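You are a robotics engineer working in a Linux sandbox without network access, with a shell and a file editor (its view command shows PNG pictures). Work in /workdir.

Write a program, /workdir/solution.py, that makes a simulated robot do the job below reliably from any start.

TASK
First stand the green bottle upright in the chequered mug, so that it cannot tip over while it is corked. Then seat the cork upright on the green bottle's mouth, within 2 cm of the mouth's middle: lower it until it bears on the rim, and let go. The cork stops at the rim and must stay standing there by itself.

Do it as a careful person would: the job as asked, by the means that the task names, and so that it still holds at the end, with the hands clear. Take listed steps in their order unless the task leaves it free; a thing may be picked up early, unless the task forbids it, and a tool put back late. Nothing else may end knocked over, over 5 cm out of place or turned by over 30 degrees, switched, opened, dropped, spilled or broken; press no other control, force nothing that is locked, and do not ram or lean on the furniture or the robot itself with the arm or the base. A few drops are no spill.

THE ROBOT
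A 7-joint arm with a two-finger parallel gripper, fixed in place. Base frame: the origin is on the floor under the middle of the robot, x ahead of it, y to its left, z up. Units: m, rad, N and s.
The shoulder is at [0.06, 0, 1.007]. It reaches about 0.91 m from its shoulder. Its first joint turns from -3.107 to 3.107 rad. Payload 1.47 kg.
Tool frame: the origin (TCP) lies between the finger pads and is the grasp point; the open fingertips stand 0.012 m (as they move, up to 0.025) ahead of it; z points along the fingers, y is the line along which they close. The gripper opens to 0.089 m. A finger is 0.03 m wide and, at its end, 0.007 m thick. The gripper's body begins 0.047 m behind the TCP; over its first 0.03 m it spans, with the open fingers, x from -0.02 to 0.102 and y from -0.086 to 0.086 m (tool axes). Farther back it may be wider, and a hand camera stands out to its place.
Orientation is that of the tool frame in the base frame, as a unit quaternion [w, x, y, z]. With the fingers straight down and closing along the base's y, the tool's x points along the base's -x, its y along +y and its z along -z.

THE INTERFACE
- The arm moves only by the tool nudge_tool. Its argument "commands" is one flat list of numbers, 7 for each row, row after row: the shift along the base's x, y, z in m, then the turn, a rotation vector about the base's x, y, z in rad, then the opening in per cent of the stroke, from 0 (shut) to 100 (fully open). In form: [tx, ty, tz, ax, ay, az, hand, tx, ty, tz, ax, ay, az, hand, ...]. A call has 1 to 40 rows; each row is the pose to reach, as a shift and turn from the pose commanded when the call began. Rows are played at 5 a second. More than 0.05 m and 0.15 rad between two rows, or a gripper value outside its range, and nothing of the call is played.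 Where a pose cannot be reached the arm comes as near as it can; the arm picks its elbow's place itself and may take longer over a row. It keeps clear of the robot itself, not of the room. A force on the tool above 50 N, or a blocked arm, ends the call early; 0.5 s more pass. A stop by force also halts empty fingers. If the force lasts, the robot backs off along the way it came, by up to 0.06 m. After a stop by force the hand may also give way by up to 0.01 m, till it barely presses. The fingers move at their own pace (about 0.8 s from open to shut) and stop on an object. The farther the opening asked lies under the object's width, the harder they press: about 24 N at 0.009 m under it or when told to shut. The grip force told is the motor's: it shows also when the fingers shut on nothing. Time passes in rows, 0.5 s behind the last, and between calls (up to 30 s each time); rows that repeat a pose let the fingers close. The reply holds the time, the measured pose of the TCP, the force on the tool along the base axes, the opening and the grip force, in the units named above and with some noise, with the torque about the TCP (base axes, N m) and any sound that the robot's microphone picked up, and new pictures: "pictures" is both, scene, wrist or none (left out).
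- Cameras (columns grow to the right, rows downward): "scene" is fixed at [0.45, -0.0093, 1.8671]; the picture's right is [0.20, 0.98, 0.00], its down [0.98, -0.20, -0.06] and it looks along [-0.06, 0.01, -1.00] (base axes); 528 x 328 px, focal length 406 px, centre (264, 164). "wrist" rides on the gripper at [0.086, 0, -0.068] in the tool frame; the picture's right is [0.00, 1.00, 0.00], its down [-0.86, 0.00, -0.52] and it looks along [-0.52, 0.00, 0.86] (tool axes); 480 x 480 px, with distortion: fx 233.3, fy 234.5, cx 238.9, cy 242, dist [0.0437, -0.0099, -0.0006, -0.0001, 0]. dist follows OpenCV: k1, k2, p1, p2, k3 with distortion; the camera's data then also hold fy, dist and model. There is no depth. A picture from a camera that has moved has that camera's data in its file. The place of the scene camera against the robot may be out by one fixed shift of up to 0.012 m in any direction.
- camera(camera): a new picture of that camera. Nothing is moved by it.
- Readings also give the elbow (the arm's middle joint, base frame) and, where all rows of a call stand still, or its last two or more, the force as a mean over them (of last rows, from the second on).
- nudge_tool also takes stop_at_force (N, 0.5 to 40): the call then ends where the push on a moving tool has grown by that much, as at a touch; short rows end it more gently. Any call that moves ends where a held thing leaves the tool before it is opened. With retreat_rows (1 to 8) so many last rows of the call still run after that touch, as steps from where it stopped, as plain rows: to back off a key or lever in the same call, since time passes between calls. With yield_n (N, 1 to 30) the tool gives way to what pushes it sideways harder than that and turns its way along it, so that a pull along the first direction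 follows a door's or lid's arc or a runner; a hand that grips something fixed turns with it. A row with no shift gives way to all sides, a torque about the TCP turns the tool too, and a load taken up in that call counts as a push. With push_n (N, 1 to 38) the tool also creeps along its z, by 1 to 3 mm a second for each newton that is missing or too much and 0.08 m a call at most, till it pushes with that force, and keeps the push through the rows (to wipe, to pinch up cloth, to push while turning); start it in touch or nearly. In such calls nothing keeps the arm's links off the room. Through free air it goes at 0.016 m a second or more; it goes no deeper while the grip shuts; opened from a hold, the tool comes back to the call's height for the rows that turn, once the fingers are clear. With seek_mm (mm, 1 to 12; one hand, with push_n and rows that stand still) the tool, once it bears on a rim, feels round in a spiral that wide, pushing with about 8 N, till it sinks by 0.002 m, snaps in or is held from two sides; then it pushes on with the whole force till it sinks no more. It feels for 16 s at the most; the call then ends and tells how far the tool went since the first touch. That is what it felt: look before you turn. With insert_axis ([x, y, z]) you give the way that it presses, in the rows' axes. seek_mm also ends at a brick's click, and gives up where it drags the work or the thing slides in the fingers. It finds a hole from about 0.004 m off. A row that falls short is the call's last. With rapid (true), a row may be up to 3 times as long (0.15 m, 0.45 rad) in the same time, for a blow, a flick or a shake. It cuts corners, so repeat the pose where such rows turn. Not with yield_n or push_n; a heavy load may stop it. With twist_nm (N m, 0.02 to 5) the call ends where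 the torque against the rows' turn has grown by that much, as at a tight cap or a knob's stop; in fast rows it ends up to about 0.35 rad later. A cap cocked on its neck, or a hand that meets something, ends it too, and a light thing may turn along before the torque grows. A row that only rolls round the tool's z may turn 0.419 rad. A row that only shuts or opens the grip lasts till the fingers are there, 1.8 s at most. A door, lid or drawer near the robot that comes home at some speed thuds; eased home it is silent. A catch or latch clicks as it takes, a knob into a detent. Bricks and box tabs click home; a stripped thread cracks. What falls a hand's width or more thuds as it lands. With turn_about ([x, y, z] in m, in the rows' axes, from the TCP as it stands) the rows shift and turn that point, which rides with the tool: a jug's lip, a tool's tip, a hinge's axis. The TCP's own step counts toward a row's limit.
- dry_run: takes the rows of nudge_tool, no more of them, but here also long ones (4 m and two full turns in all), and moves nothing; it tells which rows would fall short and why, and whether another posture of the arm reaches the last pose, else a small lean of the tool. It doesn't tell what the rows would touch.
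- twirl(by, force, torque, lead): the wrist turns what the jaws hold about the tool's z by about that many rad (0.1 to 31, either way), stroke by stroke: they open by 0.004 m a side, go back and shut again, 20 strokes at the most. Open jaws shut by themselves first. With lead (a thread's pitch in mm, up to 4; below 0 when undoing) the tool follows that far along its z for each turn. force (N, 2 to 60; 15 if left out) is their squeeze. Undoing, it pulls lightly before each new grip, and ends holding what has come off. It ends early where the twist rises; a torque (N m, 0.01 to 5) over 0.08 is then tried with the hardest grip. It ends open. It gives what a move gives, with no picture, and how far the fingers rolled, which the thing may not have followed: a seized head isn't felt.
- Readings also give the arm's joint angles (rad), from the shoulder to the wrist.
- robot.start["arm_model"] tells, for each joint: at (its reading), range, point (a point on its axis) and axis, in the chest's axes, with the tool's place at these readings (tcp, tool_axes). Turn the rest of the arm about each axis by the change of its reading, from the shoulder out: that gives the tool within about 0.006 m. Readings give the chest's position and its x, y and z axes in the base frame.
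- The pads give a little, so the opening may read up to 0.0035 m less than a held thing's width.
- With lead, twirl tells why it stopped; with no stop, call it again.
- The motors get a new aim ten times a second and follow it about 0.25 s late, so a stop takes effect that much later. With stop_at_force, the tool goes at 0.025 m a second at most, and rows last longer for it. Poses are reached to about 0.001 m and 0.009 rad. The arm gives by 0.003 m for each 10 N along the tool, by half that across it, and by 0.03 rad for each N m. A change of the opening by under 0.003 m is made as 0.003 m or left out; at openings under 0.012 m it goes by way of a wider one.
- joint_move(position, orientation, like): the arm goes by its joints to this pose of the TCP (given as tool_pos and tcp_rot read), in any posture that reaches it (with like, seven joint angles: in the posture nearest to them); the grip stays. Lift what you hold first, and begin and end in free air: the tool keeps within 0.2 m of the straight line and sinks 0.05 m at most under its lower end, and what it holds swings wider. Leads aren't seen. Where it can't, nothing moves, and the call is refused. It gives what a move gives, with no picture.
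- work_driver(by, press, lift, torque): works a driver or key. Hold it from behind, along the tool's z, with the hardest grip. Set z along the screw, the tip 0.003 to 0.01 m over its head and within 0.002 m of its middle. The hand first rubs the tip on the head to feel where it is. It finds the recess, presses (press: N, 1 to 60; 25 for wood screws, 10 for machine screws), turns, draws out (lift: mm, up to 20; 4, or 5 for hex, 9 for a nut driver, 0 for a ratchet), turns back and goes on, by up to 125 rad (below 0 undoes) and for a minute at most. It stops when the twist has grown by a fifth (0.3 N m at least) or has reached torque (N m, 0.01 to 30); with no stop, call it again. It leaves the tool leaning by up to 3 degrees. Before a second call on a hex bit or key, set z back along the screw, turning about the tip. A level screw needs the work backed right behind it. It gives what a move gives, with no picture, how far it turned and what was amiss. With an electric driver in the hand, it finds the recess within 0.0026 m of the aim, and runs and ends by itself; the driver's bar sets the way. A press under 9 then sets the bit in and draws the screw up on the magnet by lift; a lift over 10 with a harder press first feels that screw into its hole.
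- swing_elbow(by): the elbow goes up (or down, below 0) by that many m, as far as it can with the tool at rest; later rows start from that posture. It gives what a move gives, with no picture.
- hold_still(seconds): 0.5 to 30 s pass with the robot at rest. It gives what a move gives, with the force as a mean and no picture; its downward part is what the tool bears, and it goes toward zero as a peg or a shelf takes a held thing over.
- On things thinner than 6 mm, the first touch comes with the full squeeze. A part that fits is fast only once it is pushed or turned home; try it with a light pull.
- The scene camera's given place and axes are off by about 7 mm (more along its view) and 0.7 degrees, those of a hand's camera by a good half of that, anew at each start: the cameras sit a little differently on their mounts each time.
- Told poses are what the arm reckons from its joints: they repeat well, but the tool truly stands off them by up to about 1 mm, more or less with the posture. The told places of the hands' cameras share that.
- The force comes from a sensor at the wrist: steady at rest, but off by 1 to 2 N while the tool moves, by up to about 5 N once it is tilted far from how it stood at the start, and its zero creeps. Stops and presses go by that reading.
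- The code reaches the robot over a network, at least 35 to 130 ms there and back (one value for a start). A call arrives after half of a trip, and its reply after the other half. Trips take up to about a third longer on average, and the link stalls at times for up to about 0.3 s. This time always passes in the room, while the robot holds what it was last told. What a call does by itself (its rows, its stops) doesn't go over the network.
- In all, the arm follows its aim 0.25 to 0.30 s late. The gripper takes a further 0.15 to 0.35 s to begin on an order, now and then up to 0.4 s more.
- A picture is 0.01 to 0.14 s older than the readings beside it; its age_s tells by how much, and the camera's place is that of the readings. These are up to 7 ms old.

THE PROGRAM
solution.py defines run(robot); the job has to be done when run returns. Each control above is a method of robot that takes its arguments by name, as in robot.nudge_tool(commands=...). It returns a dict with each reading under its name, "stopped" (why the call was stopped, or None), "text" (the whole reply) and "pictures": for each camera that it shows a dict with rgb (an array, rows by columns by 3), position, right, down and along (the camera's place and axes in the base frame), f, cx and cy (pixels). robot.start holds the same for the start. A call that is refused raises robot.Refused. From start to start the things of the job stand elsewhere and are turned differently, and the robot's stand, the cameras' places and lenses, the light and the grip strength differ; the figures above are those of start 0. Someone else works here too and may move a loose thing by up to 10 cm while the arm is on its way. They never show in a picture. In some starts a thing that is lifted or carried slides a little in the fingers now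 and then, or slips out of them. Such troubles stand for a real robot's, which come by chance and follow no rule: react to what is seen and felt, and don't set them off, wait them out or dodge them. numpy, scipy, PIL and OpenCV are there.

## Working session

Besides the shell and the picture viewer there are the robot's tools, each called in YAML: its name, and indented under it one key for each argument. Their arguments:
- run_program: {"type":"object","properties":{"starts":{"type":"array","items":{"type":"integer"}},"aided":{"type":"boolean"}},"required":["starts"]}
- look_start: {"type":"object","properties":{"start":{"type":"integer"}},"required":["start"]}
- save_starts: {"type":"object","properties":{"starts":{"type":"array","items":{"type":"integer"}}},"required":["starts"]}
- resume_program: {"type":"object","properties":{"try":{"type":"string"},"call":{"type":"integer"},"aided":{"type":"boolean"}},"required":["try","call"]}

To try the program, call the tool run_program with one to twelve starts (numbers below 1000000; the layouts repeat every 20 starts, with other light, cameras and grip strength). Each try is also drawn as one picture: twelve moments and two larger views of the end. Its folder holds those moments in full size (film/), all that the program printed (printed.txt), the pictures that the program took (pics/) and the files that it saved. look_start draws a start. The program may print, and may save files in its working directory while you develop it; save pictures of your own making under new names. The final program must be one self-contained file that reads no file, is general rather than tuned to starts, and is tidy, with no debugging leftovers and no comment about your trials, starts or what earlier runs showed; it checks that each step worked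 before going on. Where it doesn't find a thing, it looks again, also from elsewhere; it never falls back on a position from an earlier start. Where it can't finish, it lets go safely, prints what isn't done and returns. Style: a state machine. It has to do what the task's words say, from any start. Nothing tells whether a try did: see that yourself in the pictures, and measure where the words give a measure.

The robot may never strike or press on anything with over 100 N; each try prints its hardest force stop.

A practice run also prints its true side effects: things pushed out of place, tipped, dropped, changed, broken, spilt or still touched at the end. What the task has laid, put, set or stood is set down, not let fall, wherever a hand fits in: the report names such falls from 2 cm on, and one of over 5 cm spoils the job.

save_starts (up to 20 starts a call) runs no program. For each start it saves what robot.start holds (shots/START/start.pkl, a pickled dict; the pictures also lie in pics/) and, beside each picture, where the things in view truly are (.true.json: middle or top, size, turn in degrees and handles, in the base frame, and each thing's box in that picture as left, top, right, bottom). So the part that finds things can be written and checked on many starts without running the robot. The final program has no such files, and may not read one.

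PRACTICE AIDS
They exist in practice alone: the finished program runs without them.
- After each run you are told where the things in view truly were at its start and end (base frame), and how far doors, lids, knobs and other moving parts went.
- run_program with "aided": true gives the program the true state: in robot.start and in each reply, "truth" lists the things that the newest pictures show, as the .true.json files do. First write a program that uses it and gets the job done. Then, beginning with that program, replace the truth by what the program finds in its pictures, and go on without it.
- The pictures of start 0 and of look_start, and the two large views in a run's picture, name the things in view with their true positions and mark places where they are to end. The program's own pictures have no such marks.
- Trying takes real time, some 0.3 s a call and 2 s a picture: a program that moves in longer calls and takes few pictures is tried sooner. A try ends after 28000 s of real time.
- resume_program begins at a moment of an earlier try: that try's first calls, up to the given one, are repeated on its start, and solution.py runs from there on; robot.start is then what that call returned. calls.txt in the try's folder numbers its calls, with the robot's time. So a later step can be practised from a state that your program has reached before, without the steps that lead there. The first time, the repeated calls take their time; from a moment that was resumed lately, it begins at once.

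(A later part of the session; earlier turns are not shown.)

```bash
cd /workdir/dev; ls; wc -l p*.py; cat build.sh; cat p1_vision.py
```

```text
ba.py
build.sh
core.py
corkfeat.pkl
corkset.pkl
joint.py
joint2.py
kin.py
m0.png
m1.png
m2.png
m3.png
m4.png
mont.py
mounts.pkl
mounts2.pkl
mounts3.pkl
p1_vision.py
p2_old.py
p2_search.py
p3_arm.py
p4_job.py
probe.py
reach.py
setup_cork.py
sheet.png
sheet.py
slides.py
summ.py
t1.py
t2.py
t3.py
t4.py
t5.py
t6.py
t7.py
t8.py
t9.py
tail.py
vis.py
z.png
  326 p1_vision.py
  116 p2_old.py
  100 p2_search.py
  166 p3_arm.py
  468 p4_job.py
  108 probe.py
 1284 total
cd /workdir/dev; cat p1_vision.py p2_search.py p3_arm.py p4_job.py > core.py
case "$1" in dev) cat core.py tail.py $2 > ../solution.py;; final) cp core.py ../solution.py;; esac
"""Stand the green bottle in the chequered mug, then seat the cork on its mouth.

Things are found by laying their outlines on the edges in the pictures. The job is a state
machine (class Job): every state checks its own result and names the state that follows.
"""
from collections import Counter
from contextlib import suppress
from dataclasses import dataclass
from functools import cached_property

import cv2
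import numpy as np
from scipy.spatial.transform import Rotation

UP = np.array([0.0, 0.0, 1.0])
SHOULDER = np.array([0.06, 0.0, 1.007])
TABLE_Z = 0.75
MUG_FLOOR = 0.008       # the inside floor of the mug, over the table
PAD_HALF = 0.015        # half the width of a finger
FINGERTIP = 0.024       # how far nearly shut fingers reach beyond the TCP
OPEN_WIDTH = 0.0887
IN_SIGHT = 0.15         # the share of a thing's outline that must show for it to be judged
CLEAR = 0.6             # the share of what shows that must lie on edges for it to count as seen


# ---------------------------------------------------------------- geometry

def unit(v):
    return v / np.maximum(np.linalg.norm(v, axis=-1, keepdims=True), 1e-12)


def level(angle):
    """The horizontal unit vector with this heading."""
    return np.stack([np.cos(angle), np.sin(angle), np.zeros_like(angle)], axis=-1)


def heading_of(v):
    return float(np.arctan2(v[1], v[0]))


def apart(a, b):
    """Horizontal distance."""
    return np.linalg.norm((a - b)[..., :2], axis=-1)


class Shape:
    """A solid of revolution, given as (radius, height) pairs in mm from its foot up."""

    def __init__(self, name, profile, spacing, creases=False, bore=None):
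        self.name = name
        self.radii, self.heights = np.array(profile, float).T / 1000
        self.radius, self.height = self.radii.max(), self.heights[-1]
        self.spacing = spacing      # between the points of its outline
        self.creases = creases      # the edges of its end faces show against its side
        self.bore = bore            # inner radius of an open top

    def radius_at(self, height):
        return np.interp(height, self.heights, self.radii)


BOTTLE_PROFILE = [(29.2, 0), (29.2, 120.5), (13.4, 170), (11.4, 214), (13.1, 216), (13.1, 225)]
BOTTLE = Shape("green bottle", BOTTLE_PROFILE, 0.004)
OTHER_BOTTLE = Shape("other bottle", BOTTLE_PROFILE, 0.004)
MUG = Shape("chequered mug", [(41, 0), (43.3, 101)], 0.005, bore=0.0387)
CORK = Shape("cork", [(11.8, 0), (9.8, 30)], 0.002, creases=True)


@dataclass
class Thing:
    """A shape at a place: the middle of its foot, and its axis from foot to top."""
    shape: Shape
    foot: np.ndarray
    axis: np.ndarray
    score: float = 0.0      # the share of its outline that lies on edges

    def at(self, height):
        return self.foot + height * self.axis

    @property
    def top(self):
        return self.at(self.shape.height)

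    @property
    def middle(self):
        return self.at(self.shape.height / 2)

    @property
    def lies(self):
        return abs(self.axis[2]) < 0.7

    @property
    def highest(self):
        """The height of its highest point."""
        return max(self.foot[2], self.top[2]) + (self.shape.radius if self.lies else 0.0)

    def moved(self, turn, shift, pivot=0.0):
        return Thing(self.shape, pivot + turn @ (self.foot - pivot) + shift, turn @ self.axis,
                     self.score)

    def offset(self, other):
        return max(np.linalg.norm(self.foot - other.foot), np.linalg.norm(self.top - other.top))

    def covers(self, eye, points, grow=0.0, behind=False):
        """Which sight lines from the eye cut the solid before the points (or also behind them)."""
        rays = points - eye
        reach = np.linalg.norm(rays, axis=-1, keepdims=True)
        rays = rays / reach
        span = np.hypot(self.shape.height / 2, self.shape.radius) + abs(grow)
        depth = (rays @ (self.middle - eye))[:, None] + np.linspace(-span, span, 90)
        inner = eye - self.foot + depth[..., None] * rays[:, None]
        height = inner @ self.axis
        radius = np.linalg.norm(inner - height[..., None] * self.axis, axis=-1)
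        cut = ((radius < self.shape.radius_at(height) + grow)
               & (height > -grow) & (height < self.shape.height + grow))
        return (cut & (behind | (depth < reach))).any(axis=1)

    def outline(self, eye):
        """Points and tangents of the edges that show from the eye."""
        shape = self.shape
        eye_height = (eye - self.foot) @ self.axis
        radial = eye - self.at(eye_height)
        near = unit(radial)
        side = np.cross(self.axis, near)

        def outward(angle):
            return np.multiply.outer(np.cos(angle), near) + np.multiply.outer(np.sin(angle), side)

        def circle(radius, height):
            out = outward(np.arange(0, 2 * np.pi, 0.75 * shape.spacing / radius))
            return self.at(height) + radius * out, np.cross(self.axis, out), out

        parts = []
        for r0, r1, h0, h1 in zip(shape.radii, shape.radii[1:], shape.heights, shape.heights[1:]):
            slope = (r1 - r0) / (h1 - h0)
            graze = (r0 + slope * (eye_height - h0)) / max(np.linalg.norm(radial), 1e-6)
            if abs(graze) < 1:
                rise = np.arange(shape.spacing / 2, h1 - h0, shape.spacing)[:, None]
                for out in outward(np.arccos(graze) * np.array([1, -1])):
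                    way = self.axis + slope * out
                    parts.append((self.at(h0) + r0 * out + rise * way, unit(way) + 0 * rise))
        parts += [circle(shape.radii[end], shape.heights[end])[:2] for end in (0, -1)]
        points, tangents = (np.vstack(part) for part in zip(*parts))
        shown = ~self.covers(eye, points, grow=-0.0004, behind=not shape.creases)
        points, tangents = points[shown], tangents[shown]
        if shape.bore:
            ring, along, out = circle(shape.bore, shape.height)
            facing = ((eye - ring) * out).sum(axis=1) > 0
            points, tangents = np.vstack([points, ring[facing]]), np.vstack([tangents, along[facing]])
        return points, tangents


@dataclass
class Hand:
    """The tool's place, its axes (as columns) and its opening."""
    position: np.ndarray
    axes: np.ndarray
    width: float

    def to_tool(self, thing):
        return thing.moved(self.axes.T, -self.axes.T @ self.position)

    def to_base(self, thing):
        return thing.moved(self.axes, self.position)

    def covers(self, eye, points):
        """Which points show on or close beside the fingers or the gripper's body."""
        eye = (eye - self.position) @ self.axes
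        rays = (points - self.position) @ self.axes - eye
        tip = 0.013 + 0.013 * np.sqrt(max(0.0, 1 - self.width / OPEN_WIDTH))
        hidden = np.zeros(points.shape[:-1], bool)
        for x in np.linspace(-PAD_HALF, PAD_HALF, 5):
            cross = eye + rays * ((x - eye[0]) / np.minimum(rays[..., :1], -1e-9))
            beside, ahead = np.abs(cross[..., 1]) - self.width / 2, cross[..., 2]
            hidden |= (beside > -0.0015) & (beside < 0.011) & (ahead < tip)
        return hidden | (ahead < -0.04) | ((beside > 0) & (ahead < tip - 0.036))

    def finger_edges(self):
        """Points and tangents of the wide open fingers' outline, as the hand camera sees it."""
        lines = [((15, 7.1, 8), (15, 7.1, -4)), ((15, 8.1, -10), (15, 8.1, -24)),
                 ((15, 3, 10), (15, 6.5, 10)), ((11, 0, 10.9), (-11, 0, 10.9)),
                 ((-15, 0, 6), (-15, 0, -22))]
        points, tangents = [], []
        for line in np.array(lines) / 1000 + [0, OPEN_WIDTH / 2, 0]:
            for start, end in (line, line * [1, -1, 1]):
                points.append(np.linspace(start, end, 8))
                tangents.append(np.tile(unit(end - start), (8, 1)))
        return self.position + np.vstack(points) @ self.axes.T, np.vstack(tangents) @ self.axes.T


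# ---------------------------------------------------------------- pictures

class View:
    """A picture of the hand camera; mount is that camera's error (shift, turn) in its own axes."""

    def __init__(self, picture, hand, mount):
        axes = np.column_stack([picture["right"], picture["down"], picture["along"]])
        axes = Rotation.from_matrix(axes).as_matrix()
        self.eye = np.asarray(picture["position"], float) + axes @ mount[:3]
        self.axes = axes @ Rotation.from_rotvec(mount[3:]).as_matrix()
        self.focal = np.array([picture["f"], picture["fy"]])
        self.centre = np.array([picture["cx"], picture["cy"]]) - 0.5
        self.distortion = picture["dist"]
        self.hand = hand
        self.screens = []       # what the hand holds
        self.colour = cv2.GaussianBlur(np.log(picture["rgb"].astype(np.float32) + 25), (0, 0), 0.7)

    def project(self, points):
        local = (points - self.eye) @ self.axes
        x, y = (np.clip(local[..., k] / np.maximum(local[..., 2], 1e-3), -1.6, 1.6) for k in (0, 1))
        k1, k2, p1, p2, k3 = self.distortion
        rr = x * x + y * y
        gain = 1 + rr * (k1 + rr * (k2 + rr * k3))
        bent = [x * gain + 2 * p1 * x * y + p2 * (rr + 2 * x * x),
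                y * gain + 2 * p2 * x * y + p1 * (rr + 2 * y * y)]
        return np.stack(bent, axis=-1) * self.focal + self.centre

    def shows(self, points, screens=()):
        """Which points lie in the picture and are hidden neither by the hand nor by the screens."""
        pixels = self.project(points)
        shown = ((pixels > 3) & (pixels < np.array(self.colour.shape[1::-1]) - 4)).all(axis=-1)
        shown &= ~self.hand.covers(self.eye, points)
        for screen in (*self.screens, *screens):
            shown &= ~screen.covers(self.eye, points, grow=0.002)
        return shown

    def edges(self, thing, screens=()):
        """Points and tangents of the thing's outline in sight, and their share of the whole."""
        points, tangents = thing.outline(self.eye)
        shown = self.shows(points, screens)
        return points[shown], tangents[shown], shown.sum() / max(len(shown), 1)

    def sample(self, image, pixels):
        return cv2.remap(image, pixels.astype(np.float32), None, cv2.INTER_LINEAR,
                         borderMode=cv2.BORDER_REPLICATE)

    def read(self, image, points):
        """The image's values where the points show."""
        return self.sample(image, self.project(points)[None])[0]

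    @cached_property
    def grain(self):
        """Each pixel's edge direction as a vector at twice its angle, shorter where it is faint."""
        dx, dy = (cv2.Sobel(self.colour, -1, k, 1 - k) / 8 for k in (1, 0))
        tensor = np.dstack([term.sum(axis=-1) for term in
                            (dx * dx - dy * dy, 2 * dx * dy, dx * dx + dy * dy)])
        tensor = cv2.GaussianBlur(tensor, (0, 0), 0.8)
        return tensor[..., :2] / (tensor[..., 2:] + 0.025 ** 2)

    @cached_property
    def chequering(self):
        """High where white and orange alternate closely."""
        warmth = self.colour[..., 0] - self.colour[..., 2]
        ripple = np.abs(warmth - cv2.GaussianBlur(warmth, (0, 0), 4))
        return cv2.GaussianBlur(np.minimum(ripple, 0.2), (0, 0), 2)


def align(curves, pivot, freedom):
    """The small rigid motion that lays curves best on the edges in their pictures.

    curves: (view, points, tangents) each. freedom: one row (shift, turn about the pivot) for each
    way to move, as long as the motion expected. Gives the motion and the share of points on edges.
    """
    steps = np.arange(-24, 24.1, 0.5)
    slopes, strengths = [], []
    for view, points, tangents in curves:
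        pixels = view.project(points)
        along = unit(view.project(points + 1e-4 * tangents) - pixels)
        across = along[:, ::-1] * [1, -1]
        moves = freedom[:, None, :3] + np.cross(freedom[:, None, 3:], points - pivot)
        slopes.append(((view.project(points + 0.01 * moves) - pixels) * across).sum(-1).T * 100)
        line = pixels[:, None] + steps[:, None] * across[:, None]
        colour = sum(view.sample(view.colour, line + k * along[:, None]) for k in (-1.5, 0, 1.5)) / 3
        strengths.append(2 * np.linalg.norm(np.gradient(colour, axis=1), axis=-1))
    slope, strength = np.vstack(slopes), np.vstack(strengths)
    merit = strength / (strength + 0.06)
    rows = np.arange(len(slope))

    def pick(table, offsets):
        return table[rows, np.clip(np.rint((offsets - steps[0]) * 2).astype(int), 0, len(steps) - 1)]

    def worth(tries):
        return pick(merit, tries @ slope.T).sum(axis=1) - 0.5 * (tries ** 2).sum(axis=1)

    tries = np.random.default_rng(0).normal(size=(600 * len(freedom), len(freedom)))
    tries[0] = 0
    tries = tries[np.argsort(-worth(tries))[:12]]
    for blur in (2.0, 1.5, 1.0, 1.0, 1.0):
        offsets = tries @ slope.T
        pull = strength ** 3 * np.exp(-0.5 * ((steps - offsets[..., None]) / blur) ** 2) + 1e-30
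        edges = (pull * steps).sum(axis=-1) / pull.sum(axis=-1)
        weight = 2 * pick(merit, edges) ** 2 / (1 + ((edges - offsets) / blur) ** 2)
        normal = np.einsum("tn,ni,nj->tij", weight, slope, slope) + np.eye(len(freedom))
        tries = np.linalg.solve(normal, ((weight * edges) @ slope)[..., None])[..., 0]
    best = tries[np.argmax(worth(tries))]
    offsets = slope @ best
    on = np.max([pick(strength, offsets + k) for k in (-1, -0.5, 0, 0.5, 1)], axis=0)
    off = np.min([pick(strength, offsets + k) for k in (-3.5, 3.5)], axis=0)
    return best @ freedom, float(np.mean((on > 0.03) & (on > 2 * off)))


def measure_mount(picture, hand):
    """The hand camera's mounting error, from where the open fingers show, and how well they fit."""
    mount, spread = np.zeros(6), np.array([0.004, 0.004, 0.006, 0.005, 0.005, 0.005])
    for share in (1.0, 0.4, 0.2):
        view = View(picture, hand, mount)
        axes = np.kron(np.eye(2), view.axes)
        motion, score = align([(view, *hand.finger_edges())], view.eye, (axes * spread * share).T)
        mount = mount - motion @ axes
    return mount, score


def fit(views, thing, freedom, screens=(), pivot=None):
    """The thing, moved within its freedom to where the views show it; score 0 if they don't."""
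    pivot = thing.middle if pivot is None else pivot
    for share in (1.0, 0.3):
        curves = []
        for view in views:
            points, tangents, share_shown = view.edges(thing, screens)
            if share_shown >= IN_SIGHT:
                curves.append((view, points, tangents))
        if not curves:
            return Thing(thing.shape, thing.foot, thing.axis)
        motion, score = align(curves, pivot, freedom * share)
        thing = thing.moved(Rotation.from_rotvec(motion[3:]).as_matrix(), motion[:3], pivot)
        thing.score = score
    return thing
```

```bash
cd /workdir/dev; cat p2_search.py p3_arm.py
```

```text
# ---------------------------------------------------------------- finding things

TILE = 0.06
ALIKE = 0.4             # the least likeness of a thing that is found


def resting(shape, place, axis):
    """The shape at rest on the table: on an end or on its side, whichever the axis is nearer to."""
    if abs(axis[2]) > 0.7:
        axis, height = np.sign(axis[2]) * UP, shape.height / 2
    else:
        taper = (shape.radii[0] - shape.radii[1]) / shape.heights[1]
        axis = unit(level(heading_of(axis)) - taper * UP)
        height = shape.radii[0] - taper * shape.height / 2
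    middle = np.array([place[0], place[1], TABLE_Z + height])
    return Thing(shape, middle - axis * shape.height / 2, axis)


def square(half, step):
    ticks = np.arange(-half, half + 1e-9, step)
    return np.array([(x, y, 0.0) for x in ticks for y in ticks])


def likeness(views, thing, screens, shifts=np.zeros((1, 3))):
    """For each shift of the thing, how well the grain of the views runs along its outline."""
    total, weight = np.zeros(len(shifts)), 0.5
    for view in views:
        points, tangents, share = view.edges(thing, screens)
        if share:
            pixels = view.project(points)
            x, y = unit(view.project(points + 1e-4 * tangents) - pixels).T
            slopes = (view.project(points + 1e-3 * np.eye(3)[:, None]) - pixels) * 1e3
            grain = view.sample(view.grain, pixels + np.tensordot(shifts, slopes, 1))
            wanted = np.column_stack([y * y - x * x, -2 * x * y])
            total += share * np.tensordot(grain, wanted) / len(points)
            weight += share
    return total / weight


def has_colour(view, shape, spots):
    """Which of the spots show in the colours of this kind of thing."""
    if shape is MUG:
        return view.read(view.chequering, spots) > 0.03
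    red, green, blue = view.read(view.colour, spots).T
    if shape is CORK:
        return (red > green) & (red < green + 0.6) & (green > blue + 0.1) & (green > 4.2)
    return (green > np.maximum(red, blue)) == (shape is BOTTLE)


def coloured_right(views, thing, screens):
    votes = []
    for view in views:
        spots = thing.at(thing.shape.height * np.tile([0.42, 0.55, 0.68], 3)[:, None])
        if thing.shape is MUG:
            spots += MUG.radius * level(heading_of(view.eye - thing.foot) + np.linspace(-0.7, 0.7, 9))
        votes.extend(has_colour(view, thing.shape, spots)[view.shows(spots, screens)])
    return len(votes) > 0 and np.mean(votes) > 0.6


def scan(views, shape, axes, centre, radius):
    """The shape with each of the axes, at its best place in each tile of the table about the centre."""
    shifts = square(TILE / 2, 0.003)
    tiles = square(TILE * np.ceil(radius / TILE), TILE) + centre
    for tile in tiles[(apart(tiles, centre) < radius + TILE / 2) & (tiles[:, 0] > 0.2)]:
        spots = resting(shape, tile, axes[0]).middle + shifts[::5]
        seeing = [view for view in views if view.shows(spots).any()]
        if not any(shape is MUG or has_colour(view, shape, spots).any() for view in seeing):
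            continue
        for axis in axes:
            guess = resting(shape, tile, axis)
            scores = likeness(seeing, guess, (), shifts)
            guess.score = scores.max()
            yield guess.moved(np.eye(3), shifts[scores.argmax()])


def best_of(views, guesses, screens, least=-1.0):
    """The guess that suits the views best once it is slid into place, or None if none does."""
    best = None
    for guess in guesses:
        spin = 0.004 / guess.shape.height if guess.lies else 0.0
        freedom = np.diag([0.0035, 0.0035, 0, 0, 0, spin])
        thing = fit(views, guess, freedom[freedom.any(axis=1)], screens)
        alike = likeness(views, thing, screens)[0]
        if thing.score > CLEAR and alike > least:
            best, least = thing, alike
    return best


def search(views, shape, centre, radius, screens, fallen):
    """The thing of this shape on the table about the centre, or None. Unless fallen, it stands."""
    guesses = list(scan(views, shape, [UP], centre, radius))
    if fallen:
        turns = np.linspace(0, 2 * np.pi, int(shape.height / 0.0022), endpoint=False)
        guesses += scan(views, shape, level(turns), centre, radius)
    guesses = sorted(guesses, key=lambda guess: -guess.score)[:60]
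    guesses = [guess for guess in guesses if coloured_right(views, guess, screens)][:8]
    guesses += [resting(shape, guess.middle, -guess.axis) for guess in guesses if guess.lies]
    return best_of(views, guesses, screens, ALIKE)


# ---------------------------------------------------------------- the arm

SWING = np.radians(28)      # the hand's usual heading off straight out: clear of the wrist's stop
# Balls (x, y, z, radius; tool frame) that wrap the open fingers, the hand, its camera and the wrist.
HAND_BALLS = np.array([(0, 0.05, -0.005, 0.022), (0, -0.05, -0.005, 0.022),
                       (0, 0.055, -0.07, 0.033), (0, -0.055, -0.07, 0.033), (0, 0, -0.085, 0.04),
                       (0.08, 0.025, -0.072, 0.034), (0.08, -0.025, -0.072, 0.034),
                       (0, 0, -0.15, 0.055), (0, 0, -0.24, 0.06)])


class Slipped(Exception):
    """The held thing has left the fingers."""


class Blocked(Exception):
    """A move has not got to its end."""


def bearing(place):
    """The direction from the shoulder to the place."""
    return heading_of(place - SHOULDER)


def within(place, radius):
    """The place, drawn in toward the shoulder until it lies within the radius."""
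    return place - level(bearing(place)) * max(0.0, apart(place, SHOULDER) - radius)


@dataclass
class Pose:
    """A pose of the tool whose fingers close horizontally. They lean by tilt from straight down
    toward the heading; the camera sits behind them and looks toward the heading."""
    position: np.ndarray
    heading: float
    tilt: float

    @classmethod
    def swung(cls, position, tilt, swing=SWING):
        return cls(position, bearing(position) + swing % (2 * np.pi), tilt)

    @property
    def axes(self):
        y = level(self.heading + np.pi / 2)
        z = np.sin(self.tilt) * level(self.heading) - np.cos(self.tilt) * UP
        return np.column_stack([np.cross(y, z), y, z])

    @property
    def balls(self):
        """The middles and radii of balls that wrap the hand and the near end of the forearm."""
        middles = self.position + HAND_BALLS[:, :3] @ self.axes.T
        forearm = middles[-1] + np.outer([0.08, 0.16], unit(SHOULDER + 0.3 * UP - middles[-1]))
        return np.vstack([middles, forearm]), np.append(HAND_BALLS[:, 3], [0.06, 0.06])

    @property
    def sag(self):
        """How far the hand reaches below the TCP."""
        middles, radii = self.balls
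        return self.position[2] - (middles[:, 2] - radii).min()

    def raised(self, z):
        """The pose at this height, drawn in toward the shoulder as far as the arm then needs."""
        outward = self.axes[:, 2] @ level(bearing(self.position))
        x, y, _ = within(self.position, 0.6 + 0.2 * outward)
        return Pose(np.array([x, y, z]), self.heading, self.tilt)

    def shifted(self, shift):
        return Pose(self.position + shift, self.heading, self.tilt)

    def toward(self, goal, share):
        return Pose(self.position + share * (goal.position - self.position),
                    self.heading + share * (goal.heading - self.heading),
                    self.tilt + share * (goal.tilt - self.tilt))

    def turn_to(self, goal):
        return abs(goal.heading - self.heading) + abs(goal.tilt - self.tilt)

    def room(self, thing):
        """The gap between the hand and the thing."""
        middles, radii = self.balls
        height = np.clip((middles - thing.foot) @ thing.axis, 0, thing.shape.height)
        outer = middles - thing.at(height[:, None])
        along = outer @ thing.axis
        across = np.linalg.norm(outer - along[:, None] * thing.axis, axis=1)
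        return (np.hypot(np.maximum(across - thing.shape.radius_at(height), 0), along) - radii).min()


class Arm:
    """The robot's moves, each of them checked."""

    def __init__(self, robot):
        self.robot = robot
        self.reading = robot.start
        self.opening = 100.0
        self.loaded = False

    @property
    def hand(self):
        axes = Rotation.from_quat(np.roll(self.reading["tcp_rot"], -1)).as_matrix()
        return Hand(np.array(self.reading["tool_pos"]), axes, self.reading["gripper_width"])

    @property
    def pose(self):
        hand = self.hand
        heading = heading_of(hand.axes[:, 1]) - np.pi / 2
        tilt = np.arctan2(hand.axes[:, 2] @ level(heading), -hand.axes[2, 2])
        return Pose.swung(hand.position, tilt, heading - bearing(hand.position))

    def picture(self):
        return self.robot.camera(camera="wrist")["pictures"]["wrist"]

    def unfold(self, pose):
        """Go by the joints to the pose, with the elbow up."""
        quaternion = np.roll(Rotation.from_matrix(pose.axes).as_quat(), 1)
        self.reading = self.robot.joint_move(
            position=pose.position.tolist(), orientation=quaternion.tolist(),
            like=[0.0, -0.3, 0.0, 1.8, 0.0, 1.7, 2.6])

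    def split(self, route, step, turn):
        """The route as poses that lie at most a step and a turn apart."""
        poses = []
        for last, goal in zip([self.pose, *route], route):
            length = np.linalg.norm(goal.position - last.position)
            count = int(np.ceil(max(length / step, last.turn_to(goal) / turn, 1)))
            poses += [last.toward(goal, (k + 1) / count) for k in range(count)]
        return poses

    def rows(self, poses):
        hand = self.hand
        return [float(value) for pose in poses for value in
                (*(pose.position - hand.position),
                 *Rotation.from_matrix(pose.axes @ hand.axes.T).as_rotvec(), self.opening)]

    def reaches(self, route):
        reply = self.robot.dry_run(commands=self.rows(self.split(route, 0.15, 0.4)))
        return "would fall short" not in reply["text"]

    def play(self, poses, **options):
        self.reading = self.robot.nudge_tool(commands=self.rows(poses), **options)
        if self.loaded and self.hand.width < 0.008:
            raise Slipped

    def move(self, *route, step=0.03):
        """Go through free air along the route."""
        poses = self.split(route, step, 0.1)
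        for first in range(0, len(poses), 25):
            part = poses[first:first + 25]
            self.play(part + part[-1:])
            short = np.linalg.norm(self.hand.position - part[-1].position)
            if self.reading["stopped"] or short > 0.015:
                raise Blocked

    def feel(self, goal, force, step=0.005):
        """Go slowly toward the goal; tells whether a touch ended the move."""
        poses = self.split([goal], step, 0.05)
        for first in range(0, len(poses), 40):
            self.play(poses[first:first + 40], stop_at_force=force)
            if self.reading["stopped"]:
                return True
        return False

    def set_fingers(self, width):
        self.opening = float(np.clip(100 * width / OPEN_WIDTH, 0, 100))
        self.loaded = False
        self.reading = self.robot.nudge_tool(commands=[0, 0, 0, 0, 0, 0, self.opening] * 3)
```

```bash
cd /workdir/dev; cat p4_job.py; cat tail.py setup_cork.py summ.py
```

```text
# ---------------------------------------------------------------- grasps

@dataclass
class Handling:
    """How a kind of piece is gripped and set down."""
    grip: float             # the TCP's height over the foot of the standing piece
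    tilts: tuple            # of the hand, the most convenient first
    lying_grip: float       # the same for a piece that lies on its side
    lying_tilts: tuple
    widths: tuple           # between which the fingers shut on it
    aim: float              # how well it must be in line with its seat before it is lowered
    seated: float           # how far from the middle of its seat it may stand


HANDLING = {
    BOTTLE: Handling(0.2, (22, 35, 50, 62), 0.105, (-25, -40, -12), (0.019, 0.064), 0.004, 0.012),
    CORK: Handling(0.035, (20, 30, 5), 0.021, (-20, -35, -5, 10), (0.015, 0.028), 0.0025, 0.007),
}
SWINGS = np.radians((28, 60, -28, -60, 90, -90, 135, -135, 180))


def grasp_of(thing, tilt, swing):
    """The tool's pose for gripping the thing.

    A lying thing is taken with the hand heading toward its top, so that tilting the hand stands it
    up. An overturned one is taken with the pads' front edge, so that it can be laid on its side.
    """
    handling = HANDLING[thing.shape]
    if not thing.lies:
        height = min(thing.foot[2], thing.top[2]) + handling.grip
        pose = Pose.swung(np.array([*thing.middle[:2], height]), tilt, swing)
        return pose if thing.axis[2] > 0 else pose.shifted(-0.01 * level(pose.heading))
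    spot = thing.at(handling.lying_grip)
    swing = np.clip((heading_of(thing.axis) - bearing(spot)) % (2 * np.pi), 0.2, 2 * np.pi - 0.2)
    pose = Pose.swung(spot, tilt, swing)
    lowest = spot[2] - FINGERTIP * np.cos(tilt) - PAD_HALF * abs(np.sin(tilt))
    return pose.shifted(-pose.axes[:, 2] * max(0.004, TABLE_Z + 0.003 - lowest) / np.cos(tilt))


def holding(held, spot, swing):
    """The pose that puts the held thing's foot at the spot: upright or, if overturned, on its side."""
    tilt = np.arctan2(-held.axis[0], -held.axis[2])
    if abs(tilt) > 2.2:
        tilt = tilt % -(2 * np.pi) + np.pi / 2
    pose = Pose.swung(spot, tilt, swing)
    return pose.shifted(-pose.axes @ held.foot)


def fit_in_hand(view, held, screens):
    """The held thing (tool frame) as the view shows it: it may have slid or swung in the fingers."""
    hand = view.hand
    thing = hand.to_base(held)
    across = hand.axes[:, 1]
    beside = np.cross(thing.axis, across)
    none = np.zeros(3)
    freedom = np.array([[*0.004 * thing.axis, *none], [*0.0015 * beside, *none],
                        [*0.001 * across, *none], [*none, *0.035 * across], [*none, *0.015 * beside]])
    best = Thing(thing.shape, thing.foot, thing.axis, CLEAR)
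    for angle in (0, 0.15, -0.15, 0.3, -0.3, 0.5, -0.5):
        guess = thing.moved(Rotation.from_rotvec(angle * across).as_matrix(), none, hand.position)
        best = max(best, fit([view], guess, freedom, screens, hand.position), key=lambda t: t.score)
        if best.score > 0.75:
            break
    return hand.to_tool(best)


# ---------------------------------------------------------------- the job

HEADROOM = 0.025
ROOMY = 0.04            # a gap round the hand that also takes in the mug's handle
LOOKOUTS = [Pose.swung(np.array([SHOULDER[0], 0, 1.15]) + radius * level(np.radians(angle)), 0.0)
            for radius, angle in ((0.4, 20), (0.4, -12), (0.4, -45), (0.5, -25), (0.5, 5),
                                  (0.5, 35), (0.35, 55), (0.3, 0))]
MAX_VISITS = 20


class Job:
    """The state machine. Each state is a method that returns the next state.

    unfold -> survey, then for the bottle and after it for the cork:
    approach -> close_in -> grip -> carry -> aim -> lower -> release -> check.
    A thing that is not where it was leads to find, one that slips out to after_slip.
    """

    def __init__(self, robot):
        self.arm = Arm(robot)
        self.mounts = []        # measurements of the hand camera's mounting error
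        self.things = {}        # what stands about, by shape
        self.last_seen = {}     # where to begin looking for a thing that is missing
        self.piece = BOTTLE     # the shape to be placed next
        self.fallen = False     # whether the piece may have fallen over
        self.choice = None      # the tilt and swing that it is gripped with
        self.grasp = None
        self.held = None        # the piece in the tool's frame, while it is gripped
        self.stopover = None    # a spot on the table, if it must be set down and gripped anew
        self.swing = SWING      # of the hand while it sets the piece down
        self.trouble = None

    def run(self):
        state, visits = self.unfold, Counter()
        while state:
            visits[state, self.piece] += 1
            if visits[state, self.piece] > MAX_VISITS:
                state = self.fail(f"the step '{state.__name__}' keeps failing")
            try:
                state = state()
            except Slipped:
                state = self.after_slip
            except (Blocked, self.arm.robot.Refused):
                state = self.after_block

    def fail(self, trouble):
        self.trouble = trouble
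        return self.give_up

    # ------------------------------------------------------------ seeing

    def others(self, *shapes):
        return [thing for shape, thing in self.things.items() if shape not in shapes]

    def note(self, shape, thing):
        """Remember where the shape is, or that it is missing; tells whether it is there."""
        if thing:
            self.things[shape], self.last_seen[shape] = thing, thing.middle
        else:
            self.things.pop(shape, None)
        return thing is not None

    def snap(self):
        """A picture with the hand's pose; the first ones with open fingers calibrate the camera."""
        picture, hand = self.arm.picture(), self.arm.hand
        if len(self.mounts) < 5 and hand.width > OPEN_WIDTH - 0.001:
            mount, score = measure_mount(picture, hand)
            if score > 0.8:
                self.mounts.append(mount)
        return picture, hand

    def view_of(self, picture, hand):
        return View(picture, hand, np.median(self.mounts or [np.zeros(6)], axis=0))

    def look(self):
        """A new view. It also tells how the held piece sits in the fingers by now."""
        view = self.view_of(*self.snap())
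        if self.held:
            self.held = fit_in_hand(view, self.held, self.others())
            view.screens = [view.hand.to_base(self.held)]
        return view

    def confirm(self, views, *guesses):
        """Whether the views show the thing about where it is guessed to be."""
        shape = guesses[0].shape
        return self.note(shape, best_of(views, guesses, self.others(shape)))

    def locate(self, views, shape, centre=SHOULDER, radius=0.95):
        """Whether the views show the shape anywhere about the centre."""
        fallen = self.fallen and shape is self.piece
        return self.note(shape, search(views, shape, centre, radius, self.others(shape), fallen))

    def track(self, view, shape):
        """Whether the view shows the thing, where it was or moved a little."""
        thing = self.things[shape]
        guesses = [thing]
        if shape is CORK and self.fallen and thing.foot[2] < TABLE_Z + 0.05:
            guesses.append(resting(shape, thing.middle, -thing.axis))
        return self.confirm([view], *guesses) or self.locate([view], shape, thing.middle, 0.13)

    def seat(self):
        """Where the piece's foot is to go: the floor of the mug, or the bottle's mouth."""
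        if self.stopover is not None:
            return self.stopover
        return self.things[MUG].at(MUG_FLOOR) if self.piece is BOTTLE else self.things[BOTTLE].top

    def track_seat(self, view):
        """Whether the seat is there, as far as the view can tell; its place is brought up to date."""
        if self.stopover is not None:
            return True
        mug = self.things[MUG]
        if view.edges(mug, self.others(MUG))[2] >= IN_SIGHT and not self.track(view, MUG):
            return False
        return self.piece is BOTTLE or self.confirm([view], self.bottle_in_mug())

    def bottle_in_mug(self):
        """Where the bottle is expected once it stands in the mug."""
        floor, bottle = self.things[MUG].at(MUG_FLOOR), self.things.get(BOTTLE)
        if bottle and apart(bottle.foot, floor) < HANDLING[BOTTLE].seated:
            floor[:2] = bottle.foot[:2]
        return Thing(BOTTLE, floor, UP)

    # ------------------------------------------------------------ planning

    def route(self, goal):
        """The way to the goal: up, across over everything that stands about, and down."""
        here = self.arm.pose
        if apart(here.position, goal.position) < 0.02 and here.turn_to(goal) < 0.15:
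            return [goal]
        tallest = max([TABLE_Z + BOTTLE.height] + [thing.highest for thing in self.others()])
        z = tallest + max(here.sag, goal.sag)
        if self.held:
            line = np.linspace(here.position, goal.position, 30)
            below = [thing.highest for thing in self.others() if apart(line, thing.top).min() < 0.13]
            z = max(z, max([TABLE_Z + 0.05] + below) + np.linalg.norm(self.held.foot))
        z += HEADROOM
        return [end.raised(z) for end in (here, goal) if end.position[2] < z - 0.005] + [goal]

    def travel(self, goal):
        self.arm.move(*self.route(goal))

    def choose(self, ways):
        """Of the ways (lists of poses, by key) the key of a roomy one that is in reach, or None."""
        def room(key):
            poses = self.arm.split(self.route(ways[key][0]) + ways[key][1:], 0.04, 1.0)[-12:]
            gaps = [pose.room(thing) for pose in poses for thing in self.others(self.piece)]
            return round(min(gaps + [ROOMY]), 2)

        rooms = {key: room(key) for key in ways}
        for key in sorted(ways, key=lambda key: -rooms[key]):
            if rooms[key] > 0 and self.arm.reaches(self.route(ways[key][0]) + ways[key][1:]):
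                return key
        return None

    def standoff(self, grasp):
        """The pose back along the fingers at which the hand is over all that is near the grasp."""
        near = [thing.highest for thing in self.others() if grasp.room(thing) < ROOMY]
        rise = max(near + [TABLE_Z + CORK.height]) + grasp.sag + 0.02 - grasp.position[2]
        return grasp.shifted(-grasp.axes[:, 2] * max(rise, 0.045) / np.cos(grasp.tilt))

    def over_seat(self, gap, swing=None):
        """The pose that holds the piece with its foot this far over its seat."""
        return holding(self.held, self.seat() + gap * UP, self.swing if swing is None else swing)

    def entry_gap(self):
        """How far over its seat the piece's foot is clear of it."""
        into_mug = self.piece is BOTTLE and self.stopover is None
        return 0.015 + (MUG.height - MUG_FLOOR if into_mug else 0.0)

    def lookouts(self, shape):
        """Poses to look for the shape from: about where it was seen last, then all around."""
        poses = list(LOOKOUTS)
        if shape in self.last_seen:
            place = np.array([*self.last_seen[shape][:2], 1.1])
            ahead, left = level(bearing(place) + SWING + np.array([0, np.pi / 2]))
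            poses[:0] = [Pose.swung(within(place - back * ahead + aside * left, 0.52), 0.0)
                         for back, aside in ((0.08, 0.07), (0.06, -0.09), (0.18, 0.0))]
        tilt = self.over_tilt() if self.held else 0.0
        return [Pose(pose.position, pose.heading, tilt) for pose in poses]

    def over_tilt(self):
        return min(holding(self.held, SHOULDER, SWING).tilt, np.radians(40))

    # ------------------------------------------------------------ states

    def unfold(self):
        """Bring the arm into its working posture."""
        self.arm.unfold(LOOKOUTS[0])
        self.arm.set_fingers(OPEN_WIDTH)
        return self.survey

    def survey(self):
        """Look over the table from three places and note what stands on it."""
        shots = [self.snap()]
        for pose in LOOKOUTS[1:3]:
            self.travel(pose)
            shots.append(self.snap())
        views = [self.view_of(*shot) for shot in shots]
        for shape in (MUG, BOTTLE, OTHER_BOTTLE, CORK):
            self.locate(views, shape)
        return self.resume

    def resume(self):
        """Go on with the piece, once it and its seat are known."""
        if self.missing():
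            return self.find
        return self.carry if self.held else self.approach

    def missing(self):
        """The first shape that is needed next and whose place is not known, or None."""
        needed = [MUG] + [BOTTLE] * (self.piece is CORK) + [self.piece] * (not self.held)
        return next((shape for shape in needed if shape not in self.things), None)

    def find(self):
        """Look for what is missing from one place after another."""
        shape, views = self.missing(), []
        for pose in self.lookouts(shape):
            if not self.arm.reaches(self.route(pose)):
                continue
            self.travel(pose)
            views = views[-2:] + [self.look()]
            if len(views) > 1 and self.spot(views, shape):
                return self.resume
        if shape is self.piece and not self.fallen:
            self.fallen = True
            return self.find
        return self.fail(f"the {shape.name} is not to be found")

    def spot(self, views, shape):
        """Whether the views show the shape, on its seat or on the table."""
        if shape is BOTTLE and self.confirm(views, self.bottle_in_mug()):
            return True
        if shape is CORK and self.confirm(views, Thing(CORK, self.things[BOTTLE].top, UP)):
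            return True
        return (shape is MUG or shape is self.piece) and self.locate(views, shape)

    def approach(self):
        """Bring the open hand before the piece and see whether it is still there."""
        thing, handling, ways = self.things[self.piece], HANDLING[self.piece], {}
        for swing in SWINGS[:1] if thing.lies else SWINGS:
            for tilt in np.radians(handling.lying_tilts if thing.lies else handling.tilts):
                grasp = grasp_of(thing, tilt, swing)
                ways[tilt, swing] = [self.standoff(grasp), grasp, grasp.shifted(0.04 * UP)]
        self.choice = self.choose(ways)
        if self.choice is None:
            return self.fail(f"the {self.piece.name} is out of reach")
        standoff, self.grasp, _ = ways[self.choice]
        self.travel(standoff)
        if not self.track(self.look(), self.piece):
            return self.find
        return self.close_in if self.follow(thing) else self.approach

    def follow(self, before):
        """Suit the grasp to where the piece is seen now, unless that needs a new approach."""
        thing = self.things[self.piece]
        grasp = grasp_of(thing, *self.choice)
        if thing.offset(before) > 0.012 or grasp.turn_to(self.grasp) > 0.4:
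            return False
        self.grasp = grasp
        return True

    def close_in(self):
        """Bring the fingers round the piece and see that it is between them."""
        thing, retreat = self.things[self.piece], self.standoff(self.grasp)
        touched = self.arm.feel(self.grasp, force=4)
        if self.track(self.look(), self.piece) and not touched and self.follow(thing):
            return self.grip if self.things[self.piece].offset(thing) < 0.003 else self.close_in
        self.arm.move(retreat, step=0.015)
        return self.resume

    def grip(self):
        """Shut the fingers, lift the piece a little and see that it has come along."""
        thing = self.things[self.piece]
        self.arm.set_fingers(0.0)
        narrowest, widest = HANDLING[self.piece].widths
        if not narrowest < self.arm.hand.width < widest:
            self.arm.set_fingers(OPEN_WIDTH)
            self.arm.move(self.standoff(self.grasp), step=0.015)
            return self.approach
        held = self.arm.hand.to_tool(thing)
        self.held = Thing(self.piece, held.foot * [1, 0, 1], unit(held.axis * [1, 0, 1]))
        self.note(self.piece, None)
        if thing.axis[2] < -0.7:
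            self.stopover = resting(self.piece, thing.middle, level(0.0)).foot
        elif thing.lies and self.piece is BOTTLE:
            self.stopover = resting(self.piece, thing.middle, UP).foot
        self.arm.loaded = True
        self.arm.move(self.arm.pose.shifted(0.03 * UP), step=0.015)
        self.look()
        return self.carry

    def carry(self):
        """Take the piece to its seat; the bottle first stops beside the mug, which it would hide."""
        gap = self.entry_gap() + HEADROOM
        self.swing = self.choose({swing: [self.over_seat(gap, swing), self.over_seat(0.0, swing)]
                                  for swing in SWINGS})
        if self.swing is None:
            return self.fail(f"the place for the {self.piece.name} is out of reach")
        over = self.over_seat(gap)
        if self.piece is BOTTLE and self.stopover is None:
            side = np.sign((self.arm.pose.position - over.position) @ over.axes[:, 1])
            over = over.shifted(0.09 * side * over.axes[:, 1] - 0.04 * level(over.heading))
        self.travel(over)
        return self.aim if self.track_seat(self.look()) else self.resume

    def aim(self):
        """Hold the piece just over its seat until a look shows the two in line."""
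        goal = self.over_seat(self.entry_gap())
        if apart(self.arm.pose.position, goal.position) > 0.01:
            self.arm.move(goal.shifted(HEADROOM * UP), goal, step=0.02)
        else:
            self.arm.move(goal, step=0.01)
        if not self.track_seat(self.look()):
            return self.resume
        return self.lower if apart(self.miss(), 0.0) < HANDLING[self.piece].aim else self.aim

    def miss(self):
        """Where the held piece's foot is, counted from its seat."""
        return self.arm.hand.to_base(self.held).foot - self.seat()

    def lower(self):
        """Lower the piece until it bears, and see that it does so on its seat."""
        start = self.arm.pose
        end = start.shifted(-self.miss())
        touched = self.miss()[2] > 0.03 and self.arm.feel(end.shifted(0.012 * UP), force=3)
        touched = touched or self.arm.feel(end.shifted(-0.008 * UP), force=2, step=0.002)
        if self.track_seat(self.look()) and touched:
            miss = self.miss()
            if abs(miss[2]) < 0.007 and apart(miss, 0.0) < HANDLING[self.piece].seated:
                return self.release
        self.arm.move(start.shifted(HEADROOM * UP), step=0.015)
        return self.resume

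    def release(self):
        """Let go and draw the hand back along the fingers."""
        thing = self.arm.hand.to_base(self.held)
        self.let_go()
        if self.stopover is None:
            self.note(self.piece, Thing(self.piece, np.array([*thing.foot[:2], self.seat()[2]]), UP))
            return self.check
        self.stopover = None
        self.note(self.piece, resting(self.piece, thing.middle, thing.axis))
        return self.approach

    def let_go(self):
        self.held = None
        self.arm.set_fingers(self.arm.hand.width + 0.035)
        self.arm.move(self.arm.pose.shifted(-0.065 * self.arm.hand.axes[:, 2]), step=0.015)
        self.arm.set_fingers(OPEN_WIDTH)

    def check(self):
        """See from two places that the piece stands upright on its seat by itself."""
        views = [self.look()]
        self.travel(self.lookouts(self.piece)[0])
        views.append(self.look())
        if not self.confirm(views, self.things[self.piece]):
            self.fallen = True
            return self.find
        if apart(self.things[self.piece].foot, self.seat()) > HANDLING[self.piece].seated:
            return self.approach
        if self.piece is CORK:
            return self.finish
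        self.piece, self.fallen = CORK, False
        return self.resume

    def finish(self):
        print("The green bottle stands in the mug and the cork stands on its mouth.")

    def after_slip(self):
        """The piece has fallen: get clear of it, and find out where it is."""
        if self.held:
            print(f"The {self.piece.name} has slipped out of the fingers.")
            self.last_seen[self.piece] = self.arm.hand.to_base(self.held).middle
        self.held, self.stopover, self.fallen, self.arm.loaded = None, None, True, False
        self.travel(self.lookouts(self.piece)[0])
        self.arm.set_fingers(OPEN_WIDTH)
        return self.resume

    def after_block(self):
        """A move was stopped or refused: rise and look again."""
        self.arm.feel(self.arm.pose.shifted(0.04 * UP), force=10)
        if not self.held:
            self.arm.set_fingers(OPEN_WIDTH)
            self.note(self.piece, None)
        return self.resume

    def give_up(self):
        """Put back what is held, get clear, and tell what is left undone."""
        with suppress(Slipped, Blocked, self.arm.robot.Refused):
            if self.held:
                self.travel(self.grasp.shifted(0.03 * UP))
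                self.arm.feel(self.grasp.shifted(-0.005 * UP), force=3)
                self.let_go()
            self.travel(LOOKOUTS[0])
        undone = "The green bottle is not in the mug and the" if self.piece is BOTTLE else "The"
        print(f"{undone} cork is not on the bottle: {self.trouble}.")


def run(robot):
    Job(robot).run()


# ================================================================ development recorder
import pickle, time
np.set_printoptions(precision=4, suppress=True, linewidth=200)
_LOG = open('log.txt', 'w'); _SHOTS = []; _J = []
def _say(*a):
    print(*a, file=_LOG, flush=True)
def _fmt(t):
    return 'None' if t is None else f"{t.shape.name[-6:]} {t.foot} ax{np.round(t.axis, 3)} s{t.score:.2f}"
def _truth(r):
    out = {}
    for t in r.get('truth', []) or []:
        n = {'deposit bottle': 'b', 'table mug': 'm', 'bottle cork': 'c'}.get(t['name'])
        if n == 'b' and t['centre'][1] > .26: n = 'brown'
        if n: out[n] = t
    return out
class _Robot:
    def __init__(s, robot):
        s._r = robot; s.start = robot.start; s.Refused = robot.Refused; s.n = 0; s.state = ''
    def __getattr__(s, name):
        def call(**kw):
            s.n += 1
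            try: r = getattr(s._r, name)(**kw)
            except s.Refused as e:
                _say(f'  #{s.n} {name} REFUSED {e}'); raise
            if name == 'camera':
                h = _J[0].arm.hand; T = _truth(r)
                _SHOTS.append(dict(tag=s.state, cam='wrist', pic=r['pictures']['wrist'], p=h.position, R=h.axes, w=h.width, truth=T,
                                   things={k.name: (t.foot, t.axis) for k, t in _J[0].things.items()}))
                _say(f'  #{s.n} shot {len(_SHOTS)-1}', ' '.join(f"{k}{v.get('centre', v.get('top'))}{v.get('tilt', '')}" for k, v in T.items() if k != 'brown'))
            elif name == 'dry_run':
                _say(f'  #{s.n} dry', r['text'][:150])
            else:
                _say(f"  #{s.n} {name} t{r['time_s']} {r['tool_pos']} w{r['gripper_width']} F{r['ft_force']} q{np.round(r['joint angles'], 1)} {(r['stopped'] or '')[:70]}",
                     r['text'][r['text'].find('sound'):][:80].replace('\n', ' ') if 'sound' in r['text'] else '')
            return r
        return call
def _wrap_state(name):
    f = getattr(Job, name)
    def g(self):
        self.arm.robot.state = name; _say(f'== {name} {self.piece.name}'); return f(self)
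    g.__name__ = name
    setattr(Job, name, g)
for _n in 'unfold survey resume find approach close_in grip carry aim lower release check after_slip after_block give_up put_down'.split():
    if hasattr(Job, _n): _wrap_state(_n)
_fit, _search, _depth = fit, search, [0]
def fit(views, thing, *a, **k):
    t = _fit(views, thing, *a, **k)
    if not _depth[0]: _say('     fit', _fmt(t), 'd', np.round((t.foot - thing.foot) * 1000, 1))
    return t
def search(views, shape, *a, **k):
    _depth[0] = 1; t0 = time.process_time(); t = _search(views, shape, *a, **k); _depth[0] = 0
    _say('     search', shape.name, a[-1], len(views), _fmt(t), f'{time.process_time() - t0:.1f}s'); return t
def run(robot):
    job = Job(_Robot(robot)); _J.append(job)
    try:
        if '_setup' in globals(): _setup(job)
        job.run()
    finally:
        pickle.dump(_SHOTS, open('log.pkl', 'wb')); pickle.dump(job.mounts, open('mounts.pkl', 'wb'))


def _setup(job):
    """Practice only: after the bottle is placed, lay the cork down or drop it, then let the job go on."""
    import random
    rng = random.Random(int(sum(job.arm.hand.position) * 1e5))
    carry, done = Job.carry, []
    def wrapped(self):
        if self.piece is CORK and not done:
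            done.append(1); _say('== DROP cork')
            p = self.arm.pose
            goal = Pose.swung(np.array([p.position[0] + rng.uniform(0, .06), p.position[1] + rng.uniform(-.1, .02), .83]),
                              np.radians(rng.choice([-45, -55, -60])), np.radians(rng.uniform(100, 260)))
            self.arm.move(p.raised(.9), goal.raised(.9), goal)
            self.arm.set_fingers(.06); self.arm.robot.hold_still(seconds=2)
            raise Slipped
        return carry(self)
    wrapped.__name__ = 'carry'; Job.carry = wrapped
import sys,glob,re
ab=dict(unfold='',survey='S',resume='',find='FIND',approach='a',close_in='c',grip='g',carry='y',aim='m',lower='l',release='r',check='k|',after_slip='SLIP',after_block='BLOCK',give_up='GIVEUP',put_down='PUT')
for d in sorted(glob.glob(f'/workdir/runs/{sys.argv[1]}_*'),key=lambda s:int(s.split('start')[-1].split('_')[0])):
    try: L=open(d+'/log.txt').read().split('\n')
    except FileNotFoundError: continue
    seq=' '.join(x for x in (ab.get(l.split()[1],l.split()[1]) for l in L if l.startswith('==')) if x)
    low=[(l.split()[1][:3],float(re.search(r' s(\d\.\d\d)',l).group(1))) for l in L if l.startswith('     fit')]
    low=[f'{n}{s}' for n,s in low if s<.78]
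    none=sum('search' in l and 'None' in l for l in L)
    print(d.split('/')[-1],seq,low,f'none:{none}' if none else '')
```

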